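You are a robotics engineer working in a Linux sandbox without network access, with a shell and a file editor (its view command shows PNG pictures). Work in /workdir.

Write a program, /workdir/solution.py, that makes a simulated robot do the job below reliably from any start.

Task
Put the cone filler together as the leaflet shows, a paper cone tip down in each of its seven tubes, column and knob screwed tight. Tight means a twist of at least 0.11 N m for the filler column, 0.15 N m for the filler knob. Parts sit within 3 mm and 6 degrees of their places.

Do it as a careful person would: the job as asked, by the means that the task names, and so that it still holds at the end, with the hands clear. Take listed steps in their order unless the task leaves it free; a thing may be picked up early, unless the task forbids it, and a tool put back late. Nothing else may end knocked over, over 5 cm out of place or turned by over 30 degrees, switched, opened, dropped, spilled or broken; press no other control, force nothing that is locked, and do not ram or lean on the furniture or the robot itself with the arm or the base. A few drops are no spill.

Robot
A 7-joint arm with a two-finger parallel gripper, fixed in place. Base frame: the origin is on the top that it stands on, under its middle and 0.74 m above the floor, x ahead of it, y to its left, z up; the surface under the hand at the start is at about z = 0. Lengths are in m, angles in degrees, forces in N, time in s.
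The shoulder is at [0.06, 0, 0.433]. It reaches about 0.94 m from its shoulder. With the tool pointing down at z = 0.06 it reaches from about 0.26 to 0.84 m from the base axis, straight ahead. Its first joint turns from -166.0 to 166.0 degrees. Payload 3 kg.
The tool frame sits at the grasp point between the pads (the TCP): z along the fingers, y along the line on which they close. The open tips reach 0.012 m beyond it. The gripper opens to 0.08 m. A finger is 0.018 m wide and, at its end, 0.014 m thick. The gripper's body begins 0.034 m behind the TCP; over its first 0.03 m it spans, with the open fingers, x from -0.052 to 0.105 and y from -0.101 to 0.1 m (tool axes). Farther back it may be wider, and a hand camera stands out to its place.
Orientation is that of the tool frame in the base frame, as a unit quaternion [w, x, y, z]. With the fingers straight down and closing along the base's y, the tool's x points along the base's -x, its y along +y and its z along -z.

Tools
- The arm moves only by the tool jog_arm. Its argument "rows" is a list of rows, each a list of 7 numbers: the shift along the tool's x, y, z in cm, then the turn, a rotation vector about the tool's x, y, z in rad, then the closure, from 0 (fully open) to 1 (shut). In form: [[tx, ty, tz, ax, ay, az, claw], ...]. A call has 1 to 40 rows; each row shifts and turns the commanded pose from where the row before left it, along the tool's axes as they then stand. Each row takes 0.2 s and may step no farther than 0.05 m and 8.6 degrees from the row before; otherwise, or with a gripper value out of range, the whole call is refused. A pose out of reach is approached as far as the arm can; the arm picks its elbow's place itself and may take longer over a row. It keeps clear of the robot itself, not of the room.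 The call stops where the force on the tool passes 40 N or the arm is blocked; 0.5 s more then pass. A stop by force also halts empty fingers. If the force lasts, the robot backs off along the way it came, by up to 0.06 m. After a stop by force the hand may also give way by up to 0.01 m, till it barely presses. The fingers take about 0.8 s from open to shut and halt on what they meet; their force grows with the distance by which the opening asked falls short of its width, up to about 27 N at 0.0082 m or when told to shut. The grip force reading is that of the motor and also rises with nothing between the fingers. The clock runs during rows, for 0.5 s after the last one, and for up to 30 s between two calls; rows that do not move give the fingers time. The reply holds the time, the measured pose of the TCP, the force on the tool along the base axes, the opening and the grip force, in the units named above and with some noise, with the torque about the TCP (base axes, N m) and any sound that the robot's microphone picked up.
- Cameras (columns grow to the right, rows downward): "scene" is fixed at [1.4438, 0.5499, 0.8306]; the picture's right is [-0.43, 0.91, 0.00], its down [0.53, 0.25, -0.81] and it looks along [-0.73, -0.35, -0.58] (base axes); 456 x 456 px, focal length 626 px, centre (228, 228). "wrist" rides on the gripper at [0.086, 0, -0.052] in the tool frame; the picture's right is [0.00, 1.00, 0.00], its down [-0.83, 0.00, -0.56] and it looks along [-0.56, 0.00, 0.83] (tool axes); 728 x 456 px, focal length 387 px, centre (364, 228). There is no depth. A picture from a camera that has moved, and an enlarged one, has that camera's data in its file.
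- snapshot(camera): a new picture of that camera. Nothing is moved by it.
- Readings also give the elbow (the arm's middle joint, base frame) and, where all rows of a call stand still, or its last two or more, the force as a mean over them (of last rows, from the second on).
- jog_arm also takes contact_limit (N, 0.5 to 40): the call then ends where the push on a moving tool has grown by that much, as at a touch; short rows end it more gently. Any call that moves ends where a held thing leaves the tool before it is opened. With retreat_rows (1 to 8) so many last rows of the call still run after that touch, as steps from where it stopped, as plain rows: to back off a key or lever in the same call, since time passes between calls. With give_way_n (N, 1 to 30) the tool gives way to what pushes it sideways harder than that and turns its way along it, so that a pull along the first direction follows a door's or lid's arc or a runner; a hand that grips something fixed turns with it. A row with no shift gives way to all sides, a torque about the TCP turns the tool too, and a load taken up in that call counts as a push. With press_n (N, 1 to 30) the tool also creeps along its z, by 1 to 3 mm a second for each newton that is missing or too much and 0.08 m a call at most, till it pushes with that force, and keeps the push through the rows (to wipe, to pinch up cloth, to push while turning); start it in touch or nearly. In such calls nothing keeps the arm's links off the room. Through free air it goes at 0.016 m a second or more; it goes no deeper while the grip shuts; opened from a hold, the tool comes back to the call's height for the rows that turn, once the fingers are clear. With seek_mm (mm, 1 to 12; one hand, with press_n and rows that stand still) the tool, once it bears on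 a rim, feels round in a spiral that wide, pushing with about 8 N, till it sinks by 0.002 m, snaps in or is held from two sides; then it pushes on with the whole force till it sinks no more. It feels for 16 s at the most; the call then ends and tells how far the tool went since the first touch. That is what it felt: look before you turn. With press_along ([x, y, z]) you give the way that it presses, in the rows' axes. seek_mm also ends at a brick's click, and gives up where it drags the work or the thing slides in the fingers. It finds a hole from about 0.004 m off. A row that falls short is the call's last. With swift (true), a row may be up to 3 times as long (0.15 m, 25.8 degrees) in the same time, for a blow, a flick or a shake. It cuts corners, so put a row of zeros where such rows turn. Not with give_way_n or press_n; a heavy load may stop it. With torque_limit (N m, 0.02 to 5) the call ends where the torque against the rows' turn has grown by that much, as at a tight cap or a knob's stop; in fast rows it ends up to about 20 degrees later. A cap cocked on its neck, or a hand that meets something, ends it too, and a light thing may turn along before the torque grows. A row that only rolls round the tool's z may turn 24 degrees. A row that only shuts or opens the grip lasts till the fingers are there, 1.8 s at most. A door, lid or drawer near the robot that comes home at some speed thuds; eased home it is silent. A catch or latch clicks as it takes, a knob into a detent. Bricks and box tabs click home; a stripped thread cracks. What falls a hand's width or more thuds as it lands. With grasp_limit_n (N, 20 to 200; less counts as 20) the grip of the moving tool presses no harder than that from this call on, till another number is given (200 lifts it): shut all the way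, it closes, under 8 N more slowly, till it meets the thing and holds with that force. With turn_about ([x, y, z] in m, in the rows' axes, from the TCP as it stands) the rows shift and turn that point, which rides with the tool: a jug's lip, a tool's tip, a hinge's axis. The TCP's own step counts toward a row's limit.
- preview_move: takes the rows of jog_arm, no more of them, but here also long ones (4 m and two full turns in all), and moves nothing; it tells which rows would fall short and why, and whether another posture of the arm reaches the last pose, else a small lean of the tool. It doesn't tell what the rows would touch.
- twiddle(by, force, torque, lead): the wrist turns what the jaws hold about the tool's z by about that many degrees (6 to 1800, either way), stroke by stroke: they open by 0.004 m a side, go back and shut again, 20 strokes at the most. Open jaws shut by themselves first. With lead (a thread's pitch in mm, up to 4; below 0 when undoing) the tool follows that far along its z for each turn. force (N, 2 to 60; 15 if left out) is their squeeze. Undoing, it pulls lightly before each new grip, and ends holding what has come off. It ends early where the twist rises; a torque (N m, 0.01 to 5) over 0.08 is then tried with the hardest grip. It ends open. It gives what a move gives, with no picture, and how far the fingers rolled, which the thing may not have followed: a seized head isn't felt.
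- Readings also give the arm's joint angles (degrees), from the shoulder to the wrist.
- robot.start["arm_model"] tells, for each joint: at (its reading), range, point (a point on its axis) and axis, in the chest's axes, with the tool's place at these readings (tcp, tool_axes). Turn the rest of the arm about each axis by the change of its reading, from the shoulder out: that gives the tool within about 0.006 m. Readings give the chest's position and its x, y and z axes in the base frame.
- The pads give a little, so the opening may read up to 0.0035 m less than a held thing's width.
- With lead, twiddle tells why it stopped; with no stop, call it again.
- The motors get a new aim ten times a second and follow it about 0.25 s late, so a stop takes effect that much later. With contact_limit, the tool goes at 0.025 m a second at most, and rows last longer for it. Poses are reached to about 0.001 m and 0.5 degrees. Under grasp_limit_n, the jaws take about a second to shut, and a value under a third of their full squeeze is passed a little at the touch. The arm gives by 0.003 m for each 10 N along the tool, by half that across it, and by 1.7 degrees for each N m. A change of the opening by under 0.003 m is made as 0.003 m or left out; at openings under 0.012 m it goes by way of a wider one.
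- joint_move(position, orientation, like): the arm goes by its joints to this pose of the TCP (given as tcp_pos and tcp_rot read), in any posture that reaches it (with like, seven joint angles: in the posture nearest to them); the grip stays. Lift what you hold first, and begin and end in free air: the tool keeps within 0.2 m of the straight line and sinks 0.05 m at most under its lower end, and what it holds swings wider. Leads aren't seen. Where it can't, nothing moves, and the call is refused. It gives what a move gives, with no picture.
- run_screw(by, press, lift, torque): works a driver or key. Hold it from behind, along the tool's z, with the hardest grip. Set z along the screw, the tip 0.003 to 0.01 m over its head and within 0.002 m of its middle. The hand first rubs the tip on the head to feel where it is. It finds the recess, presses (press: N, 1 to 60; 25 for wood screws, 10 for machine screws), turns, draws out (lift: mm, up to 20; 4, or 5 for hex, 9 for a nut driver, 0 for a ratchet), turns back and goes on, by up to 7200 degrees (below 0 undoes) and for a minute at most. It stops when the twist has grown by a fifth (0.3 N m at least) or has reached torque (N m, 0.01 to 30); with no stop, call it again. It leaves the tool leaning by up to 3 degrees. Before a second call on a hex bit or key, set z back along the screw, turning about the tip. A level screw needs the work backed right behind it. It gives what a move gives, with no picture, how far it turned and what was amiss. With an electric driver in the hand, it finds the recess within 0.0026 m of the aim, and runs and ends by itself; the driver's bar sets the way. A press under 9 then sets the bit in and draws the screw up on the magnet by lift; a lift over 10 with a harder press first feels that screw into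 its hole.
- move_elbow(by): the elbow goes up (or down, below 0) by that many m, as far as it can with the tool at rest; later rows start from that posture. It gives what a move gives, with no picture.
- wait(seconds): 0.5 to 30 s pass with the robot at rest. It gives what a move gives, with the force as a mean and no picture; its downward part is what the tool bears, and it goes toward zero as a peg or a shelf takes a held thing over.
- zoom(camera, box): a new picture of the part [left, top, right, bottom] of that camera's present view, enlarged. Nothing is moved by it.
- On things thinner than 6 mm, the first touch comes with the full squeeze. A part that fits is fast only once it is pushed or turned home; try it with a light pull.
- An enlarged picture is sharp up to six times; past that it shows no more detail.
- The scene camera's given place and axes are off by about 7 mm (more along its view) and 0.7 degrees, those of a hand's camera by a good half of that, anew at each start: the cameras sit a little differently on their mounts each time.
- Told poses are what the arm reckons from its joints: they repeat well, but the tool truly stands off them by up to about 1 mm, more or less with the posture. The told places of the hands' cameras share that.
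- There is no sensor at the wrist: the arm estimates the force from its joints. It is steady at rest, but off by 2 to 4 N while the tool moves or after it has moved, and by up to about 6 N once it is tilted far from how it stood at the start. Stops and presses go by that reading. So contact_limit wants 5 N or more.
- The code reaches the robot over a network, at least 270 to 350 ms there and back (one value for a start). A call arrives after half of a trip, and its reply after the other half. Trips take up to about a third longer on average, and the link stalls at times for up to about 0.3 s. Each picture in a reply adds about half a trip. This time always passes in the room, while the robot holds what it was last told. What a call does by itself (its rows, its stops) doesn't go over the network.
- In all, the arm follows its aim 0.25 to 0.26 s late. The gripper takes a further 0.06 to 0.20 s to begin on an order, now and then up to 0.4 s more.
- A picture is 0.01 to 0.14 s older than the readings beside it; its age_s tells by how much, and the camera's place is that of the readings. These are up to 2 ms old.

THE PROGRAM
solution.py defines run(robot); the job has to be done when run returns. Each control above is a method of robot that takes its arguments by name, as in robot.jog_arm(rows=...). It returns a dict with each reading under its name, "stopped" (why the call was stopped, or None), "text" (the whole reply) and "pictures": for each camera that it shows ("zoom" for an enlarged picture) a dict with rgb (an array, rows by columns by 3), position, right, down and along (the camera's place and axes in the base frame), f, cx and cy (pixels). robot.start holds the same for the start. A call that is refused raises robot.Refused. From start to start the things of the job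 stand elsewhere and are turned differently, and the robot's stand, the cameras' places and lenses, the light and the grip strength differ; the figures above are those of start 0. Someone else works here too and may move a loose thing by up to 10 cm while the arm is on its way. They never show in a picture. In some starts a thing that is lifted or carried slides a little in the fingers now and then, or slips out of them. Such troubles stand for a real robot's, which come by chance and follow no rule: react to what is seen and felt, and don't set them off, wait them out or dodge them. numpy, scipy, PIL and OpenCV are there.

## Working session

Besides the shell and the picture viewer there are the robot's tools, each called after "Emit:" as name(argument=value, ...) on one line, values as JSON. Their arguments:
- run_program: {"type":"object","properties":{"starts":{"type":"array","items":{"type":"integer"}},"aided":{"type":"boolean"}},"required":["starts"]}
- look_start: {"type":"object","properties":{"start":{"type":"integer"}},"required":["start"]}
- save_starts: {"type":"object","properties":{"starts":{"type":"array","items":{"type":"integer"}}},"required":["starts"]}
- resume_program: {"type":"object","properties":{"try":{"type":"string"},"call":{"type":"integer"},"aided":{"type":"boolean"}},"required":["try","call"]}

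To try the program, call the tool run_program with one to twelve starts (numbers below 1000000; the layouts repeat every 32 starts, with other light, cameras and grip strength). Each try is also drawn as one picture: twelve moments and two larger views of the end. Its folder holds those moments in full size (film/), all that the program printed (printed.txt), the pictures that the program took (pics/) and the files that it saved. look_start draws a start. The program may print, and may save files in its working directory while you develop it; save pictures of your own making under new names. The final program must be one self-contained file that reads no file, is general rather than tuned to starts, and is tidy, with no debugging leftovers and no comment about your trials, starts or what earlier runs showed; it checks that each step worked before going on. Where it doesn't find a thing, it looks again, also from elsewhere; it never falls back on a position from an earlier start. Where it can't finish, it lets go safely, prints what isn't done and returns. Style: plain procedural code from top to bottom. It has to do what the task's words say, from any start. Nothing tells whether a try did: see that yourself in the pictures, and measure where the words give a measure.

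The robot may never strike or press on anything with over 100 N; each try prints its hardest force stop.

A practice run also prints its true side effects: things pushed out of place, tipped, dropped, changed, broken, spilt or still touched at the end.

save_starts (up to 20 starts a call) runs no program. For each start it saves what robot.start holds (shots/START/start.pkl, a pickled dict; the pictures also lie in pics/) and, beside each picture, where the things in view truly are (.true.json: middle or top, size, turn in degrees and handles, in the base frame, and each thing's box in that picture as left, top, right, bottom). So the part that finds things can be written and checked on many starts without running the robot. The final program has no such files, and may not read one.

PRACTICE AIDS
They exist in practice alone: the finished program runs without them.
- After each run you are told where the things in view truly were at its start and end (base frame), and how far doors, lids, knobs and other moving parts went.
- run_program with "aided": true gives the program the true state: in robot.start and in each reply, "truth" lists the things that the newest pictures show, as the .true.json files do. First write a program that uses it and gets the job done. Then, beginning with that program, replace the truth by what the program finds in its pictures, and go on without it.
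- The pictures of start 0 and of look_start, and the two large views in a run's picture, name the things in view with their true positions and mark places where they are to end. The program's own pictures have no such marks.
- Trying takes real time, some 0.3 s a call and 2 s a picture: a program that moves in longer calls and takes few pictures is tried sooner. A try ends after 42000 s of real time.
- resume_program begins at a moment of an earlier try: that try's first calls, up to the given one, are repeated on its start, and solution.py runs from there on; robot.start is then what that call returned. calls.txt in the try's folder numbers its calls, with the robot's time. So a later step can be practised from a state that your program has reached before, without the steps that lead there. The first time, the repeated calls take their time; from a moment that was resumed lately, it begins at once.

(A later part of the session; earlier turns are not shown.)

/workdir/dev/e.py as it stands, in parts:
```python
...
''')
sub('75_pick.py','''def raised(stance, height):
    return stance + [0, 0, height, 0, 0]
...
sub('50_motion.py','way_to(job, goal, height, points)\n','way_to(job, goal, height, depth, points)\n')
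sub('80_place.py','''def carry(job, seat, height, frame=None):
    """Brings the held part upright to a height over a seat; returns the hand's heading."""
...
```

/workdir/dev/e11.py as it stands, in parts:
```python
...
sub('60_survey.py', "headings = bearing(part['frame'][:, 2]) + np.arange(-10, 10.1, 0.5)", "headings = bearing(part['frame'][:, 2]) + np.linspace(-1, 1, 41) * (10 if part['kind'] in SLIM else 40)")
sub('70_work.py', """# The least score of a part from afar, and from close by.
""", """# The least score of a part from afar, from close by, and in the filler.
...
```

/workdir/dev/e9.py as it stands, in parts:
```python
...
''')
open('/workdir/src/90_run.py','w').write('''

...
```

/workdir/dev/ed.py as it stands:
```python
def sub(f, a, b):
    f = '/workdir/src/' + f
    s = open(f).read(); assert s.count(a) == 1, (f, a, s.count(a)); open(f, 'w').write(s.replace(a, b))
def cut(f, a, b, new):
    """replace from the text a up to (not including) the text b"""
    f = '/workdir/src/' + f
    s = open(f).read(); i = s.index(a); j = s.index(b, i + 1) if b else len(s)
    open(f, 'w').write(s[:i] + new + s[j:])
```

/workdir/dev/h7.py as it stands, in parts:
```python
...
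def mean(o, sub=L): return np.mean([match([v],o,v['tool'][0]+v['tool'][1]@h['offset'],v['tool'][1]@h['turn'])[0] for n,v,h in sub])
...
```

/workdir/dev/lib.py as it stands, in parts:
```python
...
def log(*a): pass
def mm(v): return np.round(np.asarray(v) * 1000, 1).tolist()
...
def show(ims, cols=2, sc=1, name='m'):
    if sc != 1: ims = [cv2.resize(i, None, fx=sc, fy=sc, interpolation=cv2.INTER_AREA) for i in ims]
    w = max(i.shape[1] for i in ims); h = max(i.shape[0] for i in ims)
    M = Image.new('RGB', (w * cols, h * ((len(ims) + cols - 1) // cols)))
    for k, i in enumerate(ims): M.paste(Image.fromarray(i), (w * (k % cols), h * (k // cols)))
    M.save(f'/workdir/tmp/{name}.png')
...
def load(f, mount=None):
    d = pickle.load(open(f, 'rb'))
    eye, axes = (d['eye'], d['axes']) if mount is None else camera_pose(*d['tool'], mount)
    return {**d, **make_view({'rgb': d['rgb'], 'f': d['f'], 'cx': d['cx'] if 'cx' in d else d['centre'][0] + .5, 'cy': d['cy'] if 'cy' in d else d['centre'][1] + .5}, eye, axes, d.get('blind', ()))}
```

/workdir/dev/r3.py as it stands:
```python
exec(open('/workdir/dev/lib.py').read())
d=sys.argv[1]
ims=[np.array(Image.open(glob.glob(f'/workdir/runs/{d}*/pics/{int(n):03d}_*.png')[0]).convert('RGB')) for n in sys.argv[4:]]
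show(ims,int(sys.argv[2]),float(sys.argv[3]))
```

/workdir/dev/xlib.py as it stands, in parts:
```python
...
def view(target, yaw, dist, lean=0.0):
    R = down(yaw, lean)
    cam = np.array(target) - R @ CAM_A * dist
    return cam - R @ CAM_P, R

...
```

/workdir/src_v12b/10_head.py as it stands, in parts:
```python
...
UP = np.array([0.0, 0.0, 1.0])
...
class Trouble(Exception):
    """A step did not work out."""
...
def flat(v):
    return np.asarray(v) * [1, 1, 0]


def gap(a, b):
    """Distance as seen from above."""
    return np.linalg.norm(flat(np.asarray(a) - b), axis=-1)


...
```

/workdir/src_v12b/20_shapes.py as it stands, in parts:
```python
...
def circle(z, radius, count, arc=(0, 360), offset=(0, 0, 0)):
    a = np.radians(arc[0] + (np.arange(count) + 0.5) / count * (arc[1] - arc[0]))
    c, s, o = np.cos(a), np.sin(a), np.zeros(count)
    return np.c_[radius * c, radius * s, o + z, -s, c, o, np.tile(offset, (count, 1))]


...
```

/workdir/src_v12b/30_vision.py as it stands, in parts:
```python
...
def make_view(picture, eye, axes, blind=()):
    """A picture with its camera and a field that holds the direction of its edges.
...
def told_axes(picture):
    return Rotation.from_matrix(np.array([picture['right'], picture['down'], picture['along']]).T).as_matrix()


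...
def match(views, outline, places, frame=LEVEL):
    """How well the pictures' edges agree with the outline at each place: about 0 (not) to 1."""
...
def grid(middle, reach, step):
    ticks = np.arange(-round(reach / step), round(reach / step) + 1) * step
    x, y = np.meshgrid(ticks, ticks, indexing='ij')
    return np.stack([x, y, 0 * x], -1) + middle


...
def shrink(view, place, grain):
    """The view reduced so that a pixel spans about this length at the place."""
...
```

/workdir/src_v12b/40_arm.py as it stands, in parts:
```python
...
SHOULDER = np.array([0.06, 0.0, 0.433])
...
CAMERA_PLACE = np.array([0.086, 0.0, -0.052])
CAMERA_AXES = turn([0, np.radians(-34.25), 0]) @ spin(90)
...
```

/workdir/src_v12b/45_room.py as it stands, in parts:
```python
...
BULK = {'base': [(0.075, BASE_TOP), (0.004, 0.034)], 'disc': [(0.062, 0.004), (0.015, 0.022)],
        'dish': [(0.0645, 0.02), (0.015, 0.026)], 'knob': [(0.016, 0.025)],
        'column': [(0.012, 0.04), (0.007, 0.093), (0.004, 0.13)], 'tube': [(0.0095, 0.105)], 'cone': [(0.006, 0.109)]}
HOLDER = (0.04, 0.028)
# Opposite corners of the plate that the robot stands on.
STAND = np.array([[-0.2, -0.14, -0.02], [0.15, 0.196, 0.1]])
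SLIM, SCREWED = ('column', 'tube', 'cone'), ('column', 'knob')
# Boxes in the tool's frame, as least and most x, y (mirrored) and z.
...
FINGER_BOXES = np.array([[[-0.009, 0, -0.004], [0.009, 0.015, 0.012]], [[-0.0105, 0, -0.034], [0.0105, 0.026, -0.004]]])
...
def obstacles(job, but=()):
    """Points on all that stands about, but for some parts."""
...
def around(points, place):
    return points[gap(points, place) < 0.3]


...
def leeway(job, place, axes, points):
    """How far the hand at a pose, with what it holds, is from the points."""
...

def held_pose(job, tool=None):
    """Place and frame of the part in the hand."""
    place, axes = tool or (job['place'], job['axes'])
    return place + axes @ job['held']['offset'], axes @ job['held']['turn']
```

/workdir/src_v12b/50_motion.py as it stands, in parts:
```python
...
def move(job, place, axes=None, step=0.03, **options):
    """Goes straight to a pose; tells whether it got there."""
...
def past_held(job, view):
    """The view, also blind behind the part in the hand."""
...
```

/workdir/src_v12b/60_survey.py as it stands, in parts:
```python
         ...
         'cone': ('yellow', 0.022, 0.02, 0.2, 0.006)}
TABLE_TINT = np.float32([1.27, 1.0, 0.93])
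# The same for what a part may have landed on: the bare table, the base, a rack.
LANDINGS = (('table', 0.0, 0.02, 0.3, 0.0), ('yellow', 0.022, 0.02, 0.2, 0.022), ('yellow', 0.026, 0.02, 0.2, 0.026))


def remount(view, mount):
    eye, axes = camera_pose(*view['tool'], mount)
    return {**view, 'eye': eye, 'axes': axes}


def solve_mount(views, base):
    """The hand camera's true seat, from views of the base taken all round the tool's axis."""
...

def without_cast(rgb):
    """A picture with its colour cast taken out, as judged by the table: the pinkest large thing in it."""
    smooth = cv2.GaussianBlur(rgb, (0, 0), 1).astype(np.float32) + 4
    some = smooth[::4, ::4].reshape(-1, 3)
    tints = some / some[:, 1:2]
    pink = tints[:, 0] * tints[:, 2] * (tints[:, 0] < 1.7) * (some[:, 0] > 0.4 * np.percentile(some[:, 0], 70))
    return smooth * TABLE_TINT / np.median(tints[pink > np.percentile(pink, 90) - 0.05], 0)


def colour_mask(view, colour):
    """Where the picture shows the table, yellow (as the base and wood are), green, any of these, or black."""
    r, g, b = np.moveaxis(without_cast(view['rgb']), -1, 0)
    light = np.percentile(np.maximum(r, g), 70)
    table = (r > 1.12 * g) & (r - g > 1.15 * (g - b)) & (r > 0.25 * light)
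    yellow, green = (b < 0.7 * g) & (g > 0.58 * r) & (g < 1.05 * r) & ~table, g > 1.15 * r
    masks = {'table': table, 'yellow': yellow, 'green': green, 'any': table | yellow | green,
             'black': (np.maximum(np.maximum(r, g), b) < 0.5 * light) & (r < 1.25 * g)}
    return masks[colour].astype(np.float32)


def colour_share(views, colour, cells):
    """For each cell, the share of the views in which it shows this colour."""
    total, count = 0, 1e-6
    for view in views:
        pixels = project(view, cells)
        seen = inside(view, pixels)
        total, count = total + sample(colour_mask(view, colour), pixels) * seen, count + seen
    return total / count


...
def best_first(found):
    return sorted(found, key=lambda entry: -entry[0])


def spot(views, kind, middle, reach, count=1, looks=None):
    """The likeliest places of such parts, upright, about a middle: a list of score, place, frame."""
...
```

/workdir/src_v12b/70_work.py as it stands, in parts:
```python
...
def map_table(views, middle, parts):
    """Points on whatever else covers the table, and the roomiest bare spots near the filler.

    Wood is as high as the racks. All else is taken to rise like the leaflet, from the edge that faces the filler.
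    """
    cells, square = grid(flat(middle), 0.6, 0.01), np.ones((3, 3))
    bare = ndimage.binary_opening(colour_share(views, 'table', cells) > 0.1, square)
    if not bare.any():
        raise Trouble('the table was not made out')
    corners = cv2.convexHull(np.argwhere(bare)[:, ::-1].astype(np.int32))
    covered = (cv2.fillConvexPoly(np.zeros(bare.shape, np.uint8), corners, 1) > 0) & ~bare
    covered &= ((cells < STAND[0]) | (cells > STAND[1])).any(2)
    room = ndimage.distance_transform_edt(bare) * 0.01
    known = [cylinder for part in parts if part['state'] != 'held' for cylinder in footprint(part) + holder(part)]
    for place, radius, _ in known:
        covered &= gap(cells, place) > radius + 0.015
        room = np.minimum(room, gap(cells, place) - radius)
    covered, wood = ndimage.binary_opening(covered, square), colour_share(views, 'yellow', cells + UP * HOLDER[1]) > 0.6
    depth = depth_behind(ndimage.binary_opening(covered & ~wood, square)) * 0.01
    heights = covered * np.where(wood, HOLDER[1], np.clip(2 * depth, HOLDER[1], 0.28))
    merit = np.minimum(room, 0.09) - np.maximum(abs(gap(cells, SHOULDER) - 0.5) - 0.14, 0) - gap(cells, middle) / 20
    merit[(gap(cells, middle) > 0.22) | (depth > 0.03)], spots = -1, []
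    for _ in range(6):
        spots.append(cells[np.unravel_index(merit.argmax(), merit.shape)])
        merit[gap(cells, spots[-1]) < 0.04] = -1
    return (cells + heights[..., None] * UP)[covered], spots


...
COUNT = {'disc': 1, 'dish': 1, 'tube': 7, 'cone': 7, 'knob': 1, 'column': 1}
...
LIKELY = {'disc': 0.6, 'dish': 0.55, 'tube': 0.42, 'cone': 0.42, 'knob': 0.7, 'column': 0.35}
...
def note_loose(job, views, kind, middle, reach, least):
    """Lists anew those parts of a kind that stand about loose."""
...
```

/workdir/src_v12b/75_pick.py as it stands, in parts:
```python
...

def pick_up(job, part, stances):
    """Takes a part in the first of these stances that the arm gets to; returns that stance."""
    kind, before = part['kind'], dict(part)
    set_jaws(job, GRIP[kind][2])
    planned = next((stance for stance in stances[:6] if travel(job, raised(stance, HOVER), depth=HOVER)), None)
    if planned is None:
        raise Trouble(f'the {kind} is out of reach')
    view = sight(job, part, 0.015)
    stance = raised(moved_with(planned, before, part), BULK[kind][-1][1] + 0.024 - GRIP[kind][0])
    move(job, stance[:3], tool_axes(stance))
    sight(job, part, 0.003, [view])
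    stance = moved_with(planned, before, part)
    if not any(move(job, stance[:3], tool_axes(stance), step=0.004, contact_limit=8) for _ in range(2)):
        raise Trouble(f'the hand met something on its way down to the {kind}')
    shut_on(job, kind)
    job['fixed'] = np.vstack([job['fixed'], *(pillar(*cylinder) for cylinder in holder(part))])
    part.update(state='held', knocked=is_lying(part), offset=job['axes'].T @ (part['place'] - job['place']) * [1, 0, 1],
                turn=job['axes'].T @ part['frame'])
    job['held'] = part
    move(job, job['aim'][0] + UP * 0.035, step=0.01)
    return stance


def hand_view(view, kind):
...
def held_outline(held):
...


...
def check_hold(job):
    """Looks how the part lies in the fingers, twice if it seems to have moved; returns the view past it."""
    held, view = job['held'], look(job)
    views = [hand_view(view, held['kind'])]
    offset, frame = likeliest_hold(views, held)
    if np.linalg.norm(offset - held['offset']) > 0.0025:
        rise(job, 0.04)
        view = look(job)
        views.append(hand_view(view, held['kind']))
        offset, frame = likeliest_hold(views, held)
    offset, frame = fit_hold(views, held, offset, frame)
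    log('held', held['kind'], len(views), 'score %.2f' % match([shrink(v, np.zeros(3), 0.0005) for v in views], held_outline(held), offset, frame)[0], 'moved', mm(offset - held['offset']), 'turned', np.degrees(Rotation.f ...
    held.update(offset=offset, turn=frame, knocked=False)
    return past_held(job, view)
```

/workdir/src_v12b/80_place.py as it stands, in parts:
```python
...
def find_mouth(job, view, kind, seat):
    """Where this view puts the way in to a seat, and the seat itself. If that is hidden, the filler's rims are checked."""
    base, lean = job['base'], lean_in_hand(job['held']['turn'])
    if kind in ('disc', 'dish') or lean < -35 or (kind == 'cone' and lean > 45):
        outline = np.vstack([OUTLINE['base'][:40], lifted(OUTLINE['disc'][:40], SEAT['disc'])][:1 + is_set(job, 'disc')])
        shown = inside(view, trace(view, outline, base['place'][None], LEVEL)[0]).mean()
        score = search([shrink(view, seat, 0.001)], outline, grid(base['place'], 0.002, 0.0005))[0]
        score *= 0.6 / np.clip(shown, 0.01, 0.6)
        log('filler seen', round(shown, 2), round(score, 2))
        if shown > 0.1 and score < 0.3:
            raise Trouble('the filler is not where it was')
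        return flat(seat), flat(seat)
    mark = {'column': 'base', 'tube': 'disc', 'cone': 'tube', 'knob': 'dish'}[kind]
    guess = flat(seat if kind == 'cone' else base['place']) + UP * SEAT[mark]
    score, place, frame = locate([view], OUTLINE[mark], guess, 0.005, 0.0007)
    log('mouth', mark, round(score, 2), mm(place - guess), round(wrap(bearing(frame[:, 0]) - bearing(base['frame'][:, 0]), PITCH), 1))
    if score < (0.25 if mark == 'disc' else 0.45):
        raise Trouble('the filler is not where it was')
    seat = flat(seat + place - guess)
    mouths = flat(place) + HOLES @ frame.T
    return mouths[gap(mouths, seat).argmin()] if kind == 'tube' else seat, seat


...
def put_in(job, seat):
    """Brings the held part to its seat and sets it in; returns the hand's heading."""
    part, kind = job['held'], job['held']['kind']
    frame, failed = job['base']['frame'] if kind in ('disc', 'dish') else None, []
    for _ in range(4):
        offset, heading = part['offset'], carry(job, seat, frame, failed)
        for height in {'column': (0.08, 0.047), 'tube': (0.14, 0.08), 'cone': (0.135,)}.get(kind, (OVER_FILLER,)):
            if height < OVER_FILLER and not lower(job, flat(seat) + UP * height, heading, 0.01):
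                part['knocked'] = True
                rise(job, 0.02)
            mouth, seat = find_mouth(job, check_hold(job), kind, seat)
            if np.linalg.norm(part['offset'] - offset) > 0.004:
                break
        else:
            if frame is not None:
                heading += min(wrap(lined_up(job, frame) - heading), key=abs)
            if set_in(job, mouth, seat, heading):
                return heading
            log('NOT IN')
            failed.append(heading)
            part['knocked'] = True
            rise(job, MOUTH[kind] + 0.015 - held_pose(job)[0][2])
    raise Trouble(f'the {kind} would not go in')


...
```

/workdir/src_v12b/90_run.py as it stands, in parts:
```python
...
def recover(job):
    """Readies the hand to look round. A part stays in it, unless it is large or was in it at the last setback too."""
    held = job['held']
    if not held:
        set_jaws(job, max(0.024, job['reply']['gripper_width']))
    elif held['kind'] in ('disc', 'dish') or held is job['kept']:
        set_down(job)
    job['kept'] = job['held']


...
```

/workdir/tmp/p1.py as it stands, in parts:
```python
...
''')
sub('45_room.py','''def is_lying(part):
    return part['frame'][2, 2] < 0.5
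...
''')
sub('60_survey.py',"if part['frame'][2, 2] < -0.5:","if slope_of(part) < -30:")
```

```bash
cd /workdir; grep -E "^held (dish|disc) . score 0\.[0-5]" runs/0[4-7]*/log.txt | cut -c1-200; f=$(grep -lE "^held dish . score 0\.4" runs/0[4-7]*/log.txt | head -1); grep -E -B6 -A12 "^held dish . score 0\.4" $f | cut -c1-200 | head -60; cat dev/ed.py
```

```text
runs/043_start40/log.txt:held dish 2 score 0.42 moved [-6.5, -0.1, -5.2] turned [  3.3 -24.7  -5. ] offset [-16.6, 0.2, 20.2] SLID
runs/043_start40/log.txt:held dish 1 score 0.48 moved [0.2, 0.1, -0.2] turned [-0.1 -0.4 -0.3] offset [-16.4, 0.2, 20.0] 
runs/056_start139/log.txt:held disc 1 score 0.59 moved [-0.1, 0.0, 0.4] turned [ 0.  -0.1  0.2] offset [-0.0, 0.0, 19.4] 
runs/057_start139/log.txt:held disc 1 score 0.59 moved [0.1, -0.0, 0.5] turned [-0.  -0.2  0.1] offset [0.0, -0.0, 19.1] 
runs/074_start26/log.txt:held disc 2 score 0.33 moved [-31.2, 0.6, 21.0] turned [ 29.6  -0.6 -33.3] offset [-46.9, 0.6, 38.2] SLID
runs/074_start26/log.txt:held disc 2 score 0.40 moved [-5.1, 0.4, 4.0] turned [ 1.1 -0.6 -1.6] offset [-52.0, 1.0, 42.2] SLID
runs/074_start26/log.txt:held disc 1 score 0.36 moved [-0.7, 0.1, -0.9] turned [ 34.2  -1.3 -36.3] offset [-52.7, 1.1, 41.2] 
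ends [(2.4, [-113.0, 21.0]), (2.6, [-62.0, 21.0]), (2.9, [-10.0, 21.0])]
way 1.3 0.212 14.5
  #768 join t1626 [73.0, -470.5, 202.6, -113.4, 20.7] q [-86, 19, -5, 129, 12, 52, 14] F [-0.1, -1.4, -0.6] M [0.29, -0.07, -0.18] w 0.0288 38.8  
  look 203
  #770 jog_ t1629 [73.0, -471.2, 242.5, -113.4, 20.6] q [-86, 14, -6, 128, 11, 57, 15] F [-0.1, -0.5, -1.1] M [0.11, 0.05, -0.32] w 0.0288 39.1  
  look 204
held dish 2 score 0.42 moved [-6.5, -0.1, -5.2] turned [  3.3 -24.7  -5. ] offset [-16.6, 0.2, 20.2] SLID
filler seen 0.18 0.03
TROUBLE the filler is not where it was
MARK trouble771 771 cpu 196
cheapest [(1.2, [-0.0, -0.24, 0.03, -103.99, 45.36]), (1.2, [-0.0, -0.24, 0.03, -115.99, 45.36])]
way 3.9 0.242 39.5
  #772 join t1635 [-2.4, -246.4, 205.5, -104.1, 45.4] q [-75, 7, -29, 151, 4, 68, -3] F [1.1, -1.3, -1.2] M [0.25, -0.17, 0.01] w 0.0288 39.2  
  #773 join t1636 [-1.6, -246.4, 146.0, -103.7, 45.4] q [-91, 18, -12, 150, 4, 58, -3] F [1.1, -1.9, 0.5] M [0.11, 0.05, -0.02] w 0.0288 39.7  
  #774 join t1638 [-2.2, -246.8, 86.2, -103.9, 45.3] q [-96, 29, -7, 146, 5, 50, -4] F [0.4, -0.6, -0.9] M [0.04, 0.06, 0.06] w 0.0288 39.5  
  look 205
held dish 1 score 0.48 moved [0.2, 0.1, -0.2] turned [-0.1 -0.4 -0.3] offset [-16.4, 0.2, 20.0] 
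  #776 jog_ t1643 [-1.0, -246.5, 33.6, -103.9, 45.4] q [-96, 39, -6, 142, 7, 45, -5] F [0.0, -1.4, -1.2] M [0.22, 0.06, -0.04] w 0.0288 39.1  
  #777 jog_ t1645 [-1.5, -246.6, 29.8, -103.9, 45.8] q [-96, 40, -6, 141, 7, 45, -5] F [0.1, -1.2, -1.3] M [0.22, -0.01, -0.05] w 0.0288 39.0 NOT stopped in row 4: the force on the tool changed by as 
  #778 jog_ t1646 [-1.4, -246.5, 29.7, -103.9, 45.8] q [-96, 40, -6, 141, 7, 45, -5] F [-0.3, -1.3, -0.2] M [0.21, -0.11, -0.04] w 0.0449 0.0  
  #779 jog_ t1648 [-1.4, -246.1, 79.4, -103.8, 45.6] q [-94, 31, -8, 146, 6, 50, -4] F [0.4, -1.3, 0.5] M [0.14, -0.1, -0.25] w 0.0449 0.0  
way 14.6 0.475 39.7
  #781 join t1650 [-1.9, -246.3, 170.0, -103.8, 45.6] q [-101, 13, -3, 150, 1, 62, -1] F [0.0, -0.2, -0.5] M [0.15, -0.1, -0.19] w 0.0449 0.1  
  #782 join t1652 [16.4, -275.3, 387.6, -104.7, 43.0] q [-96, -15, -5, 142, 2, 97, 4] F [0.8, -0.8, -0.2] M [0.2, 0.04, -0.15] w 0.0449 0.1  
  #783 join t1654 [207.1, -557.6, 475.2, -113.4, 15.0] q [-75, 11, -4, 96, 9, 86, 33] F [-1.0, -0.6, 0.9] M [-0.02, -0.06, -0.1] w 0.0449 0.0  
  look 206
way 3.8 0.49 494.2
  #785 join t1658 [-1.8, -482.5, 490.3, -113.4, 28.1] q [-121, 6, 22, 101, 5, 101, 14] F [0.8, -1.0, 1.0] M [0.1, 0.09, -0.18] w 0.0449 0.1  
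  look 207
def sub(f, a, b):
    f = '/workdir/src/' + f
    s = open(f).read(); assert s.count(a) == 1, (f, a, s.count(a)); open(f, 'w').write(s.replace(a, b))
def cut(f, a, b, new):
    """replace from the text a up to (not including) the text b"""
    f = '/workdir/src/' + f
    s = open(f).read(); i = s.index(a); j = s.index(b, i + 1) if b else len(s)
    open(f, 'w').write(s[:i] + new + s[j:])
```

```bash
cd /workdir; cat runs/073_start23/printed.txt; grep -n -c . runs/073_start23/calls.txt; ls runs/073_start23/pics | grep scene.png | tr '\n' ' '; python3 - <<'E'
import glob,re
fs=sorted(glob.glob('/workdir/runs/073_start23/pics/*.png'), key=lambda f:int(f.split('/')[-1].split('_')[0]))
for k,f in enumerate(fs):
    if 'scene' in f and k>3: print([x.split('/')[-1] for x in fs[k-6:k+9]])
E
```

```text
Setback: the tube does not seem to sit right
Setback: the cone does not seem to sit right
The cone filler is put together.
548
000_scene.png 002_scene.png 257_scene.png 370_scene.png ['226_zoom.png', '230_zoom.png', '232_zoom.png', '241_wrist.png', '243_wrist.png', '255_zoom.png', '257_scene.png', '260_wrist.png', '262_wrist.png', '265_wrist.png', '267_wrist.png', '269_zoom.png', '271_zoom.png', '274_zoom.png', '276_zoom.png']
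['334_wrist.png', '346_zoom.png', '351_zoom.png', '353_zoom.png', '361_wrist.png', '368_zoom.png', '370_scene.png', '372_wrist.png', '374_wrist.png', '377_wrist.png', '379_wrist.png', '381_zoom.png', '383_zoom.png', '385_zoom.png', '387_zoom.png']
```

```bash
cd /workdir; export OMP_NUM_THREADS=1 OPENBLAS_NUM_THREADS=1; python3 dev/r3.py 073_start23 2 0.9 243 255 269 361 368 381
```

```text
(no output)
```

View /workdir/tmp/m.png

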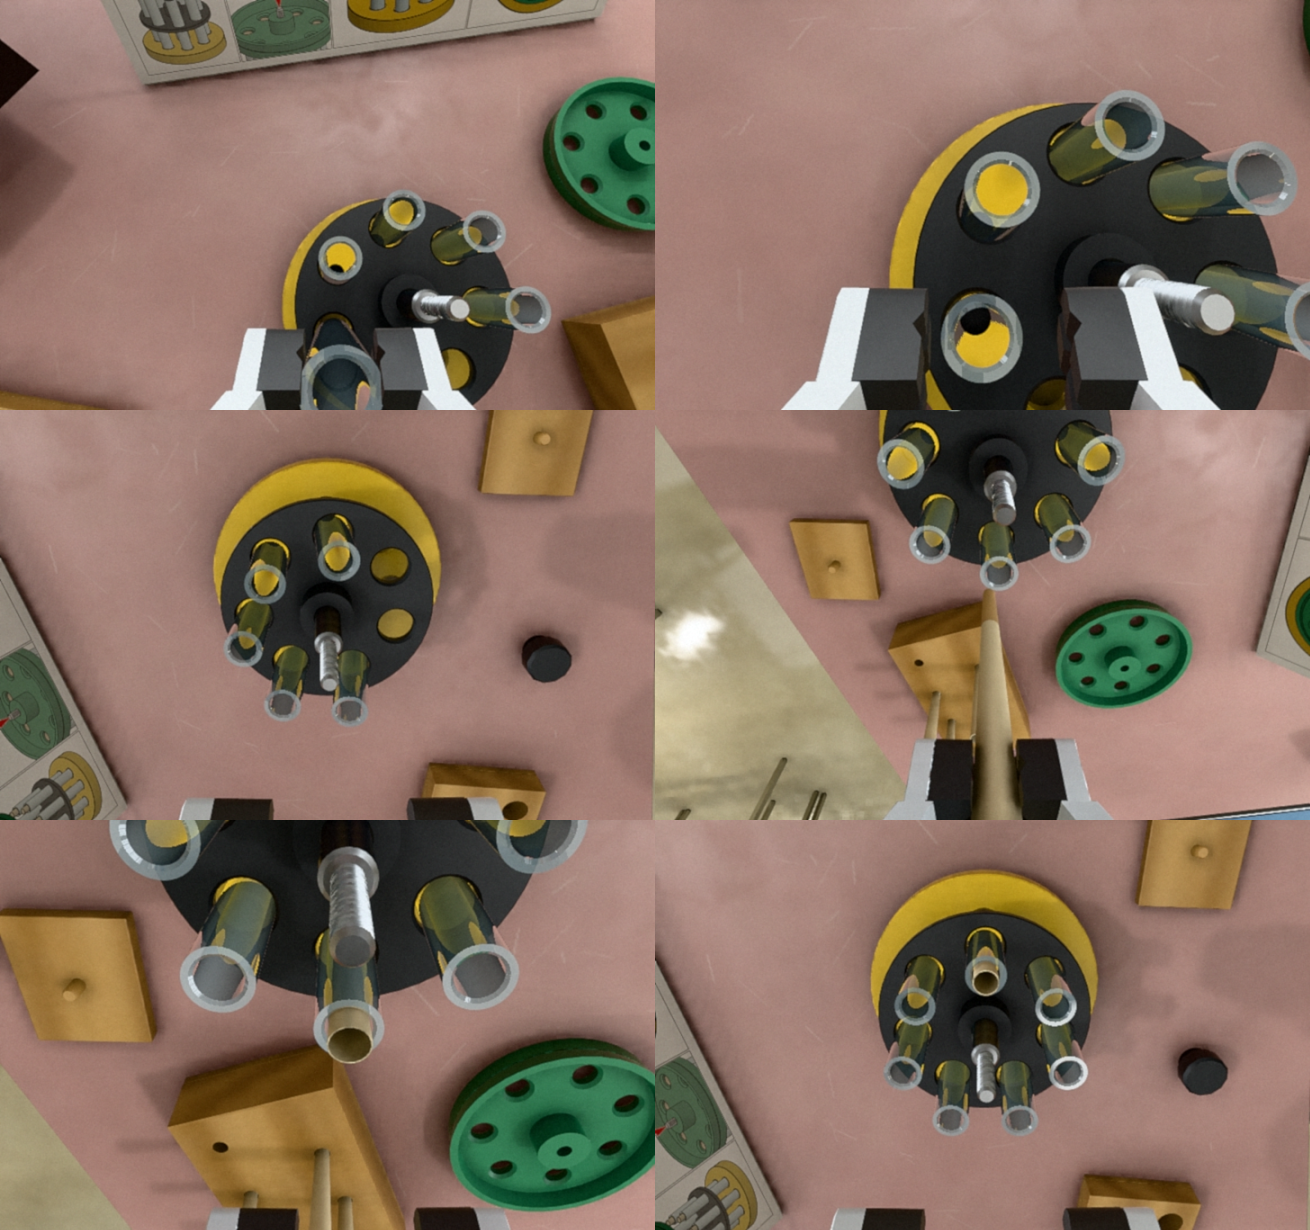

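```bash
cd /workdir; export OMP_NUM_THREADS=1 OPENBLAS_NUM_THREADS=1; cat > dev/r6.py <<'E'
exec(open('/workdir/dev/ed.py').read())
cut('60_survey.py', 'def without_cast', 'def colour_share', '''def without_cast(rgb):
    """A picture with its colour cast taken out, as judged by the table: the pinkest large thing in it.

    A table so bright that its red is clipped tells nothing.
    """
    smooth = cv2.GaussianBlur(rgb, (0, 0), 1).astype(np.float32) + 4
    some = smooth[::4, ::4].reshape(-1, 3)
    tints = some / some[:, 1:2]
    pink = tints[:, 0] * tints[:, 2] * (tints[:, 0] < 1.7) * (some[:, 0] > 0.4 * np.percentile(some[:, 0], 70))
    table = pink > np.percentile(pink, 90) - 0.05
    return smooth if np.median(some[table, 0]) > CLIPPED else smooth * TABLE_TINT / np.median(tints[table], 0)


def colour_mask(view, colour):
    """Where the picture shows a colour. Base and wood are yellow; the table is pink, or white where all is overexposed."""
    r, g, b = np.moveaxis(without_cast(view['rgb']), -1, 0)
    light = np.percentile(np.maximum(r, g), 70)
    pink = (r > 1.12 * g) & (r - g > 1.15 * (g - b)) & (r > 0.25 * light)
    table = pink | ((view['rgb'][..., 0] > CLIPPED).mean() > 0.3) & (r > CLIPPED) & (b > 0.9 * g)
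    yellow, green = (b < 0.7 * g) & (g > 0.58 * r) & (g < 1.05 * r) & ~table, g > 1.15 * r
    masks = {'pink': pink, 'table': table, 'yellow': yellow, 'green': green, 'any': table | yellow | green,
             'black': (np.maximum(np.maximum(r, g), b) < 0.55 * light) & (r < 1.25 * g)}
    return masks[colour].astype(np.float32)


''')
sub('60_survey.py', "TABLE_TINT = np.float32([1.27, 1.0, 0.93])\n# The same for what a part may have landed on: the bare table, the base, a rack.\nLANDINGS = (('table', 0.0, 0.02, 0.3, 0.0), ('yellow', 0.022, 0.02, 0.2, 0.022), ('yellow', 0.026, 0.02, 0.2, 0.026))\n",
 "# The same for what a part may have landed on: the bare table, the base, a rack.\nLANDINGS = (('table', 0.0, 0.02, 0.3, 0.0), ('yellow', 0.022, 0.02, 0.2, 0.022), ('yellow', 0.026, 0.02, 0.2, 0.026))\nTABLE_TINT, CLIPPED = np.float32([1.27, 1.0, 0.93]), 252\n")
sub('60_survey.py', """    bare = ndimage.binary_opening(colour_share(views, 'table', cells) > 0.1, square)
""", """    bare = ndimage.binary_opening(colour_share(views, 'pink', cells) > 0.1, square)
""")
sub('60_survey.py', """    covered = (cv2.fillConvexPoly(np.zeros(bare.shape, np.uint8), corners, 1) > 0) & ~bare
    covered &= ((cells < STAND[0]) | (cells > STAND[1])).any(2)
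""", """    top = cv2.fillConvexPoly(np.zeros(bare.shape, np.uint8), corners, 1) > 0
    bare |= top & ndimage.binary_opening(colour_share(views, 'table', cells) > 0.7, square)
    covered = top & ~bare & ((cells < STAND[0]) | (cells > STAND[1])).any(2)
""")
sub('75_pick.py', '''def pick_up(job, part, stances):''', '''def step_clear(job):
    """Takes a wide part sideways as far as it needs to rise freely: its rim may lie under the robot's plate."""
    (place, axes), shifts = job['aim'], grid(0, 0.05, 0.01).reshape(-1, 3)
    points = around(obstacles(job), place)
    rooms = [min(leeway(job, place + shift + UP * height, axes, points) for height in (-0.02, 0.02, 0.06)) for shift in shifts]
    shift = shifts[np.argmax(np.minimum(rooms, 0.006) - gap(shifts, 0) / 10)]
    log('step clear', mm(shift), mm(rooms[60]), mm(max(rooms)))
    if shift.any():
        move(job, place + shift, step=0.01, contact_limit=8)
        job['held']['place'] = flat(held_pose(job)[0])


def pick_up(job, part, stances):''')
sub('75_pick.py', '''    move(job, job['aim'][0] + UP * 0.035, step=0.01)
''', '''    move(job, job['aim'][0] + UP * 0.035, step=0.01)
    if kind in WIDE:
        step_clear(job)
''')
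sub('45_room.py', "SLIM, SCREWED = ('column', 'tube', 'cone'), ('column', 'knob')", "SLIM, WIDE, SCREWED = ('column', 'tube', 'cone'), ('disc', 'dish'), ('column', 'knob')")
sub('45_room.py', "# Opposite corners of the plate that the robot stands on.", "# Opposite corners of the plate that the robot stands on, with the gap under it.")
sub('75_pick.py', '''    """Looks how the part lies in the fingers, twice if it seems to have moved; returns the view past it."""''',
 '''    """Looks how the part lies in the fingers, twice if it seems to have moved; returns the view past it.

    A wide part that does not look as it should in any likely hold is left marked as knocked.
    """''')
cut('75_pick.py', "    log('held', held['kind']", "    return past_held(job, view)", '''    score = match([shrink(each, np.zeros(3), 0.0005) for each in views], held_outline(held), offset, frame)[0]
    log('held', held['kind'], len(views), 'score %.2f' % score, 'moved', mm(offset - held['offset']), 'turned', np.degrees(Rotation.from_matrix(frame @ held['turn'].T).as_rotvec()).round(1), 'offset', mm(offset), 'SLID' * int(np.linalg.norm(offset - held['offset']) > 0.0025))
    held['knocked'] = held['kind'] in WIDE and score < 0.45
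    if not held['knocked']:
        held.update(offset=offset, turn=frame)
''')
sub('80_place.py', '''            mouth, seat = find_mouth(job, check_hold(job), kind, seat)
''', '''            view = check_hold(job)
            if part['knocked']:
                raise Trouble(f'the {kind} has turned in the fingers')
            mouth, seat = find_mouth(job, view, kind, seat)
''')
sub('80_place.py', "    if kind in ('disc', 'dish') or lean < -35", "    if kind in WIDE or lean < -35")
sub('80_place.py', "if kind in ('disc', 'dish') else None, []", "if kind in WIDE else None, []")
sub('90_run.py', "held['kind'] in ('disc', 'dish') or held is", "held['kind'] in WIDE or held is")
sub('90_run.py', "unless it is large or was", "unless it is wide or was")
E
python3 dev/r6.py; cat > dev/r1.py <<'E'
exec(open('/workdir/dev/lib.py').read())
ims=[]
for n in ('004','012'):
    rgb=np.array(Image.open(f'/workdir/runs/073_start31/pics/{n}_wrist.png').convert('RGB'))
    v={'rgb':rgb}
    m=np.dstack([(colour_mask(v,'table')+colour_mask(v,'pink'))/2,colour_mask(v,'yellow'),colour_mask(v,'black')])*255
    ims+=[rgb,m.astype(np.uint8)]
d=sorted(glob.glob('/workdir/runs/*_start49'))[0]
for f in sorted(glob.glob(d+'/pics/*_wrist.png'))[1:3]:
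    rgb=np.array(Image.open(f).convert('RGB'))
    v={'rgb':rgb}
    m=np.dstack([(colour_mask(v,'table')+colour_mask(v,'pink'))/2,colour_mask(v,'yellow'),colour_mask(v,'black')])*255
    ims+=[rgb,m.astype(np.uint8)]
show(ims,2,0.8)
E
python3 dev/r1.py
```

```text
Traceback (most recent call last):
  File "/workdir/dev/r6.py", line 30, in <module>
    sub('60_survey.py', """    bare = ndimage.binary_opening(colour_share(views, 'table', cells) > 0.1, square)
    ~~~^^^^^^^^^^^^^^^^^^^^^^^^^^^^^^^^^^^^^^^^^^^^^^^^^^^^^^^^^^^^^^^^^^^^^^^^^^^^^^^^^^^^^^^^^^^^^^^^^^^^^^^^
  File "<string>", line 3, in sub
AssertionError: ('/workdir/src/60_survey.py', "    bare = ndimage.binary_opening(colour_share(views, 'table', cells) > 0.1, square)\n", 0)
```

View /workdir/tmp/m.png

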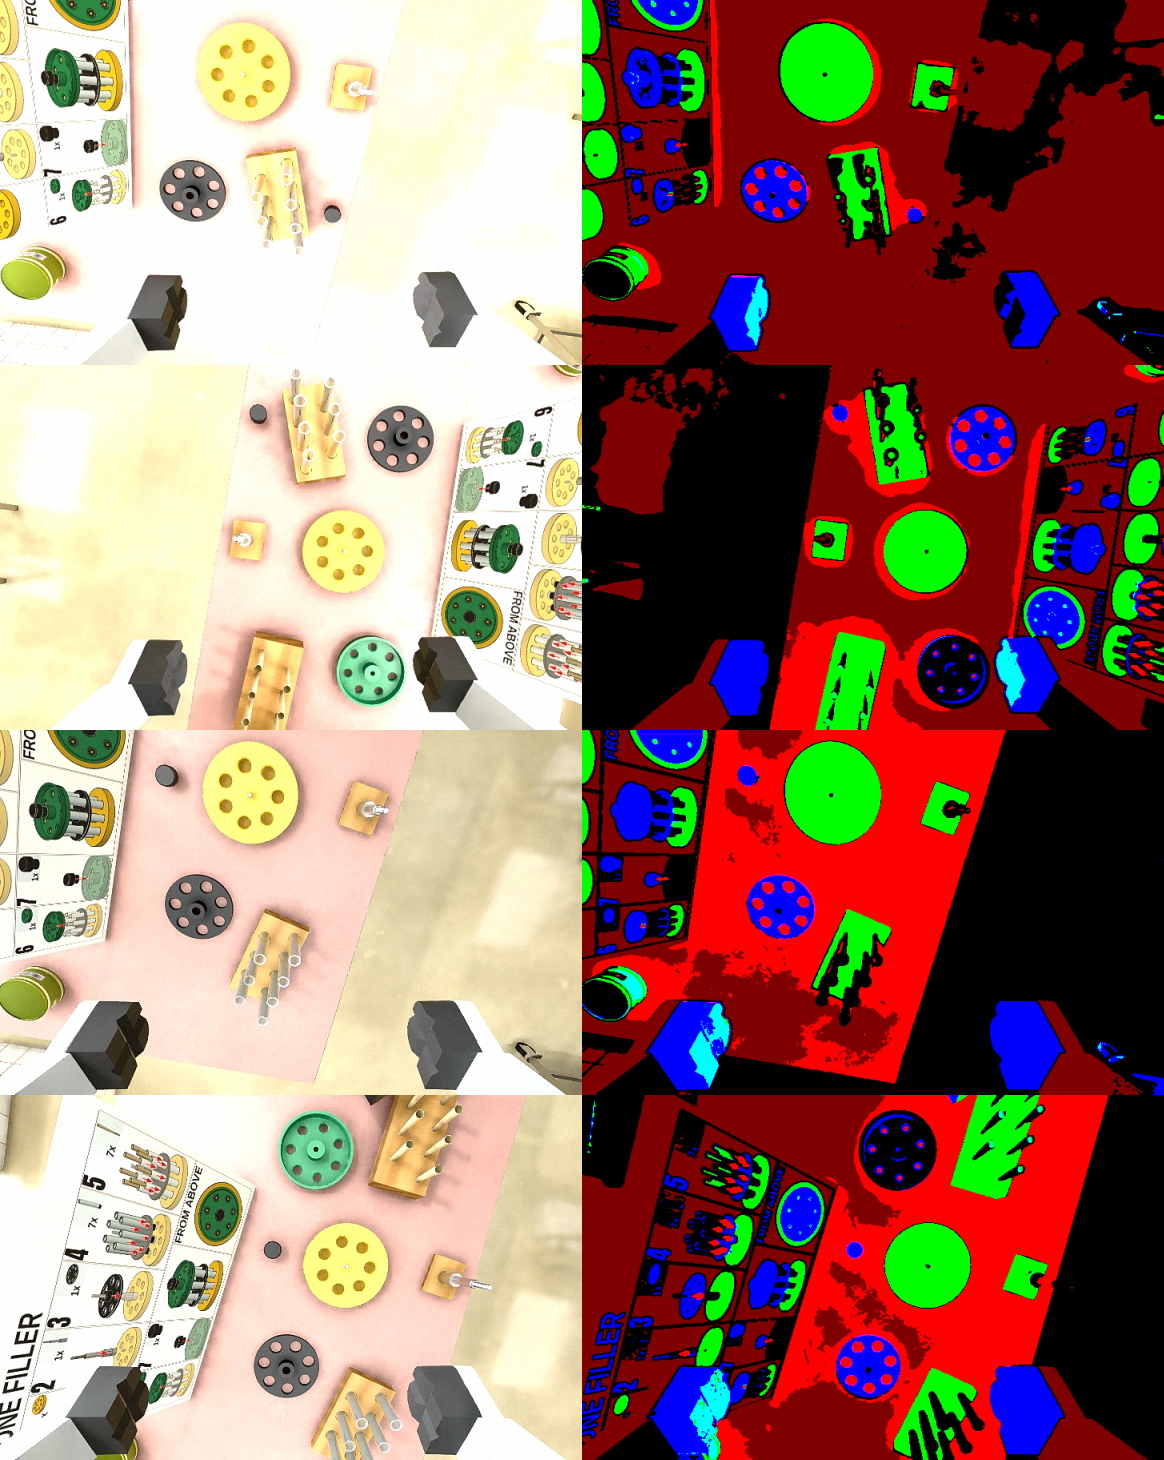

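```bash
cd /workdir; export OMP_NUM_THREADS=1 OPENBLAS_NUM_THREADS=1; python3 - <<'E'
s=open('/workdir/dev/r6.py').read()
i=s.index("sub('60_survey.py', \"\"\"    bare =")
rest=s[i:].replace("sub('60_survey.py'","sub('70_work.py'")
exec(open('/workdir/dev/ed.py').read()+rest)
E
diff -r src src_v12 | grep -c '^[<>]'; cat > dev/r7.py <<'E'
exec(open('/workdir/dev/lib.py').read())
def pic(f):
    j=json.load(open(f[:-3]+'json')); j['rgb']=np.array(Image.open(f).convert('RGB'))
    eye,axes=np.array(j['position']),told_axes(j); fingers=()
    if 'wrist' in f:
        ta=axes@CAMERA_AXES.T; place=eye-ta@CAMERA_PLACE
        corners = np.array([corner for box in FINGER_BOXES for corner in itertools.product(*box.T)]); corners[:,1]+=0.041
        fingers=[place+(corners*[1,side,1])@ta.T for side in (-1,1)]
    return make_view(j,eye,axes,fingers)
if __name__=='__main__':
  ims=[]
  for d in sys.argv[1:]:
    d=sorted(glob.glob('/workdir/runs/'+d))[-1]
    views=[pic(f) for f in sorted(glob.glob(d+'/pics/*_wrist.png'))[1:5]]; scene=pic(d+'/pics/002_scene.png')
    close=[pic(f) for f in sorted(glob.glob(d+'/pics/*_zoom.png'))[:8]]
    s,place,frame=best_first(e for v in views for e in spot([v],'base',SHOULDER,0.75))[0]
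    job={'base':{'kind':'base','place':place,'frame':frame,'state':'set','hole':None}}; job['parts']=[job['base']]
    def log(*a): print(str(a)[:150])
    for kind in COUNT: note_loose(job,views,kind,place,0.5,LIKELY[kind])
    pts,spots=map_table([*views,*close,scene],place,job['parts'])
    im=np.zeros((605,605,3),np.uint8)
    px=lambda p:(int(302-(p[1]-place[1])*500),int(302-(p[0]-place[0])*500))
    for p in pts: cv2.circle(im,px(p),2,(int(60+p[2]/0.28*195),60,60) if p[2]>0.03 else (60,60,160),-1)
    for p in job['parts']: cv2.circle(im,px(p['place']),int(BULK[p['kind']][0][0]*500),(255,255,255),1)
    for p in spots: cv2.circle(im,px(p),4,(0,255,0),-1)
    ims.append(im)
  show(ims,2)
E
python3 dev/r7.py 073_start31 '*_start49' 073_start27 073_start26
```

```text
69
('disc', [0.67, 0.22, 0.16, 0.16, 0.15, 0.14, 0.12], [[730.0, 15.3, 0.0]])
('dish', [0.63, 0.22, 0.13, 0.1, 0.09, 0.09, 0.08], [[305.3, -4.1, 0.0]])
('tube', [0.47, 0.43, 0.36, 0.31, 0.3, 0.27, 0.24, 0.16], [[639.3, 177.9, 6.0], [677.9, 191.9, 6.0], [717.3, 206.6, 6.0], [712.0, 152.7, 6.0], [676.0,
('cone', [0.48, 0.42, 0.42, 0.41, 0.41, 0.38, 0.37, 0.37, 0.35, 0.3, 0.28, 0.28, 0.28, 0.27], [[291.3, 147.9, 6.0], [232.6, 201.3, 6.0], [313.3, 196.6
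('knob', [0.62, 0.49, 0.42, 0.41], [[721.3, 278.6, 0.0]])
('column', [0.31, 0.31, 0.28, 0.26, 0.26], [[499.3, -258.1, 10.0]])Traceback (most recent call last):
  File "/workdir/dev/r7.py", line 14, in <module>
    views=[pic(f) for f in sorted(glob.glob(d+'/pics/*_wrist.png'))[1:5]]; scene=pic(d+'/pics/002_scene.png')
                                                                                 ~~~^^^^^^^^^^^^^^^^^^^^^^^^^
  File "/workdir/dev/r7.py", line 3, in pic
    j=json.load(open(f[:-3]+'json')); j['rgb']=np.array(Image.open(f).convert('RGB'))
                ~~~~^^^^^^^^^^^^^^^
FileNotFoundError: [Errno 2] No such file or directory: '/workdir/runs/067_start49/pics/002_scene.json'
```

View /workdir/tmp/m.png

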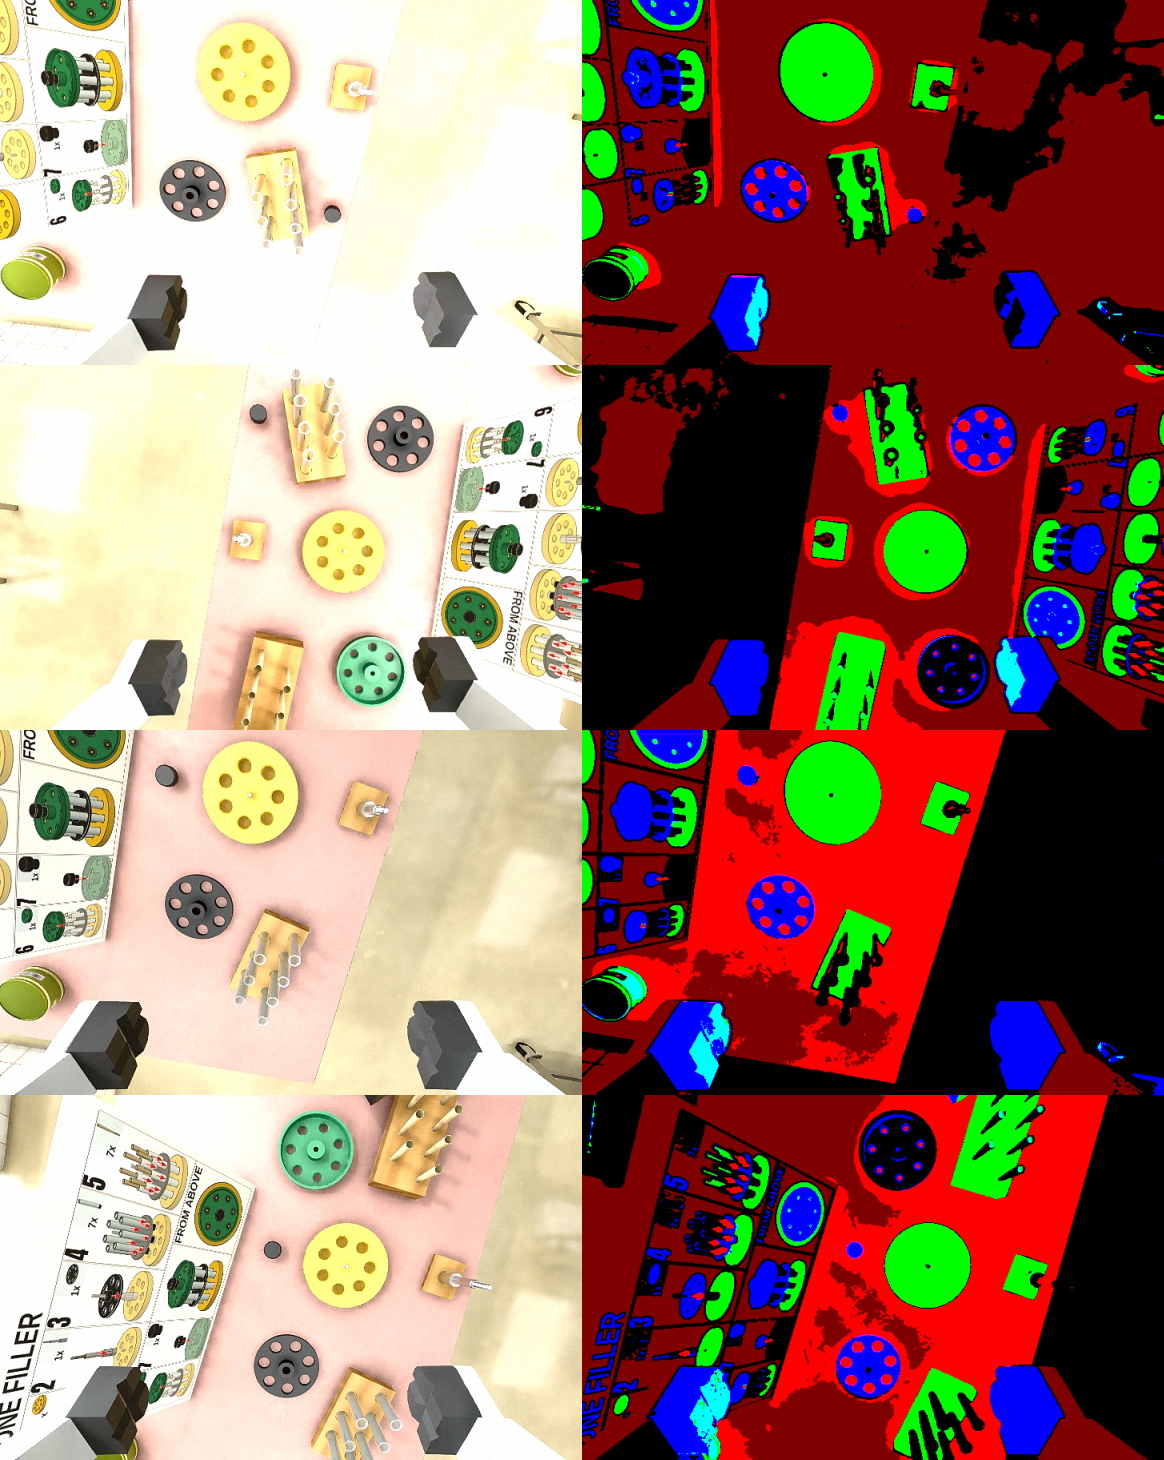

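```bash
cd /workdir; export OMP_NUM_THREADS=1 OPENBLAS_NUM_THREADS=1; python3 - <<'E'
f='/workdir/dev/r7.py'; s=open(f).read()
s=s.replace("if 'wrist' in f:","tool=None\n    if 'scene' not in f:").replace("    return make_view(j,eye,axes,fingers)","        tool=(place,ta)\n    return {**make_view(j,eye,axes,fingers),'tool':tool}").replace("runs/'+d))[-1]","runs/'+d))[0]")
s=s.replace("    job={'base'","    mount,place=solve_mount(close,place); views=[remount(v,mount) for v in views]; close=[remount(v,mount) for v in close]\n    job={'base'")
open(f,'w').write(s)
E
python3 dev/r7.py 073_start31 '*_start49' 073_start27 073_start26
```

```text
('disc', [0.94, 0.23, 0.22, 0.18, 0.17, 0.13, 0.12], [[733.9, 14.0, 0.0]])
('dish', [0.85, 0.21, 0.17, 0.16, 0.14, 0.12, 0.1], [[299.2, -4.7, 0.0]])
('tube', [0.72, 0.69, 0.68, 0.61, 0.6, 0.37, 0.35, 0.27], [[682.6, 192.0, 6.0], [642.6, 178.6, 6.0], [721.9, 205.9, 6.0], [717.9, 153.3, 6.0], [678.5,
('cone', [0.78, 0.78, 0.74, 0.74, 0.64, 0.54, 0.49, 0.46, 0.37, 0.35, 0.32, 0.32, 0.3], [[308.5, 198.6, 6.0], [285.2, 149.3, 6.0], [266.5, 200.7, 6.0]
('knob', [0.81, 0.46], [[727.8, 280.6, 0.0]])
('column', [0.41, 0.31], [[496.5, 261.9, 10.0]])
('disc', [0.91, 0.23, 0.17, 0.16, 0.14, 0.13, 0.11], [[495.0, 518.0, 0.0]])
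('dish', [0.84, 0.23, 0.18, 0.18, 0.14, 0.14, 0.12], [[243.0, 216.6, 0.0]])
('tube', [0.73, 0.72, 0.7, 0.67, 0.37, 0.32], [[420.3, 624.0, 6.0], [376.3, 654.7, 6.0], [456.3, 646.0, 6.0], [411.7, 677.3, 6.0], [417.1, 166.7, 6.0]
('cone', [0.78, 0.77, 0.77, 0.69, 0.66, 0.56, 0.39, 0.37, 0.37, 0.37, 0.36, 0.35, 0.33, 0.31], [[147.7, 300.0, 6.0], [67.7, 296.7, 6.0], [131.0, 351.3
('knob', [0.9], [[396.3, 318.7, 0.0]])
('column', [0.52, 0.28], [[162.4, 528.0, 10.0]])
('disc', [0.9, 0.72, 0.17, 0.17, 0.16, 0.15, 0.1], [[498.4, 518.9, 0.0]])
('dish', [0.8, 0.31, 0.18, 0.17, 0.16, 0.13, 0.12], [[265.1, 208.2, 0.0]])
('tube', [0.68, 0.65, 0.59, 0.56, 0.54, 0.35], [[371.1, 633.6, 6.0], [395.8, 667.5, 6.0], [421.8, 700.9, 6.0], [448.4, 654.9, 6.0], [423.8, 620.9, 6.0
('cone', [0.75, 0.73, 0.7, 0.46, 0.3, 0.28], [[67.7, 355.5, 6.0], [29.8, 338.2, 6.0], [68.4, 301.5, 6.0], [473.8, 682.2, 6.0], [11.1, 322.3, 6.0], [39
('knob', [0.88], [[198.5, 324.2, 0.0]])
('column', [0.48], [[231.8, 524.2, 10.0]])
('disc', [0.96, 0.19, 0.17, 0.16, 0.16, 0.16, 0.15], [[191.5, -132.3, 0.0]])
('dish', [0.88, 0.32, 0.18, 0.16, 0.15, 0.13, 0.13], [[514.8, -432.2, 0.0]])
('tube', [0.77, 0.71, 0.67, 0.66, 0.65, 0.62, 0.48, 0.32], [[46.8, -327.5, 6.0], [32.2, -212.2, 6.0], [55.5, -246.9, 6.0], [77.5, -282.9, 6.0], [24.9,
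('cone', [0.81, 0.7, 0.46, 0.45, 0.38, 0.37, 0.37, 0.34, 0.33, 0.31], [[362.2, -618.9, 6.0], [394.8, -574.9, 6.0], [436.2, -585.5, 6.0], [530.8, -201.
('knob', [0.91], [[313.5, -502.2, 0.0]])
('column', [0.56, 0.27, 0.26], [[122.8, -393.5, 10.0]])
```

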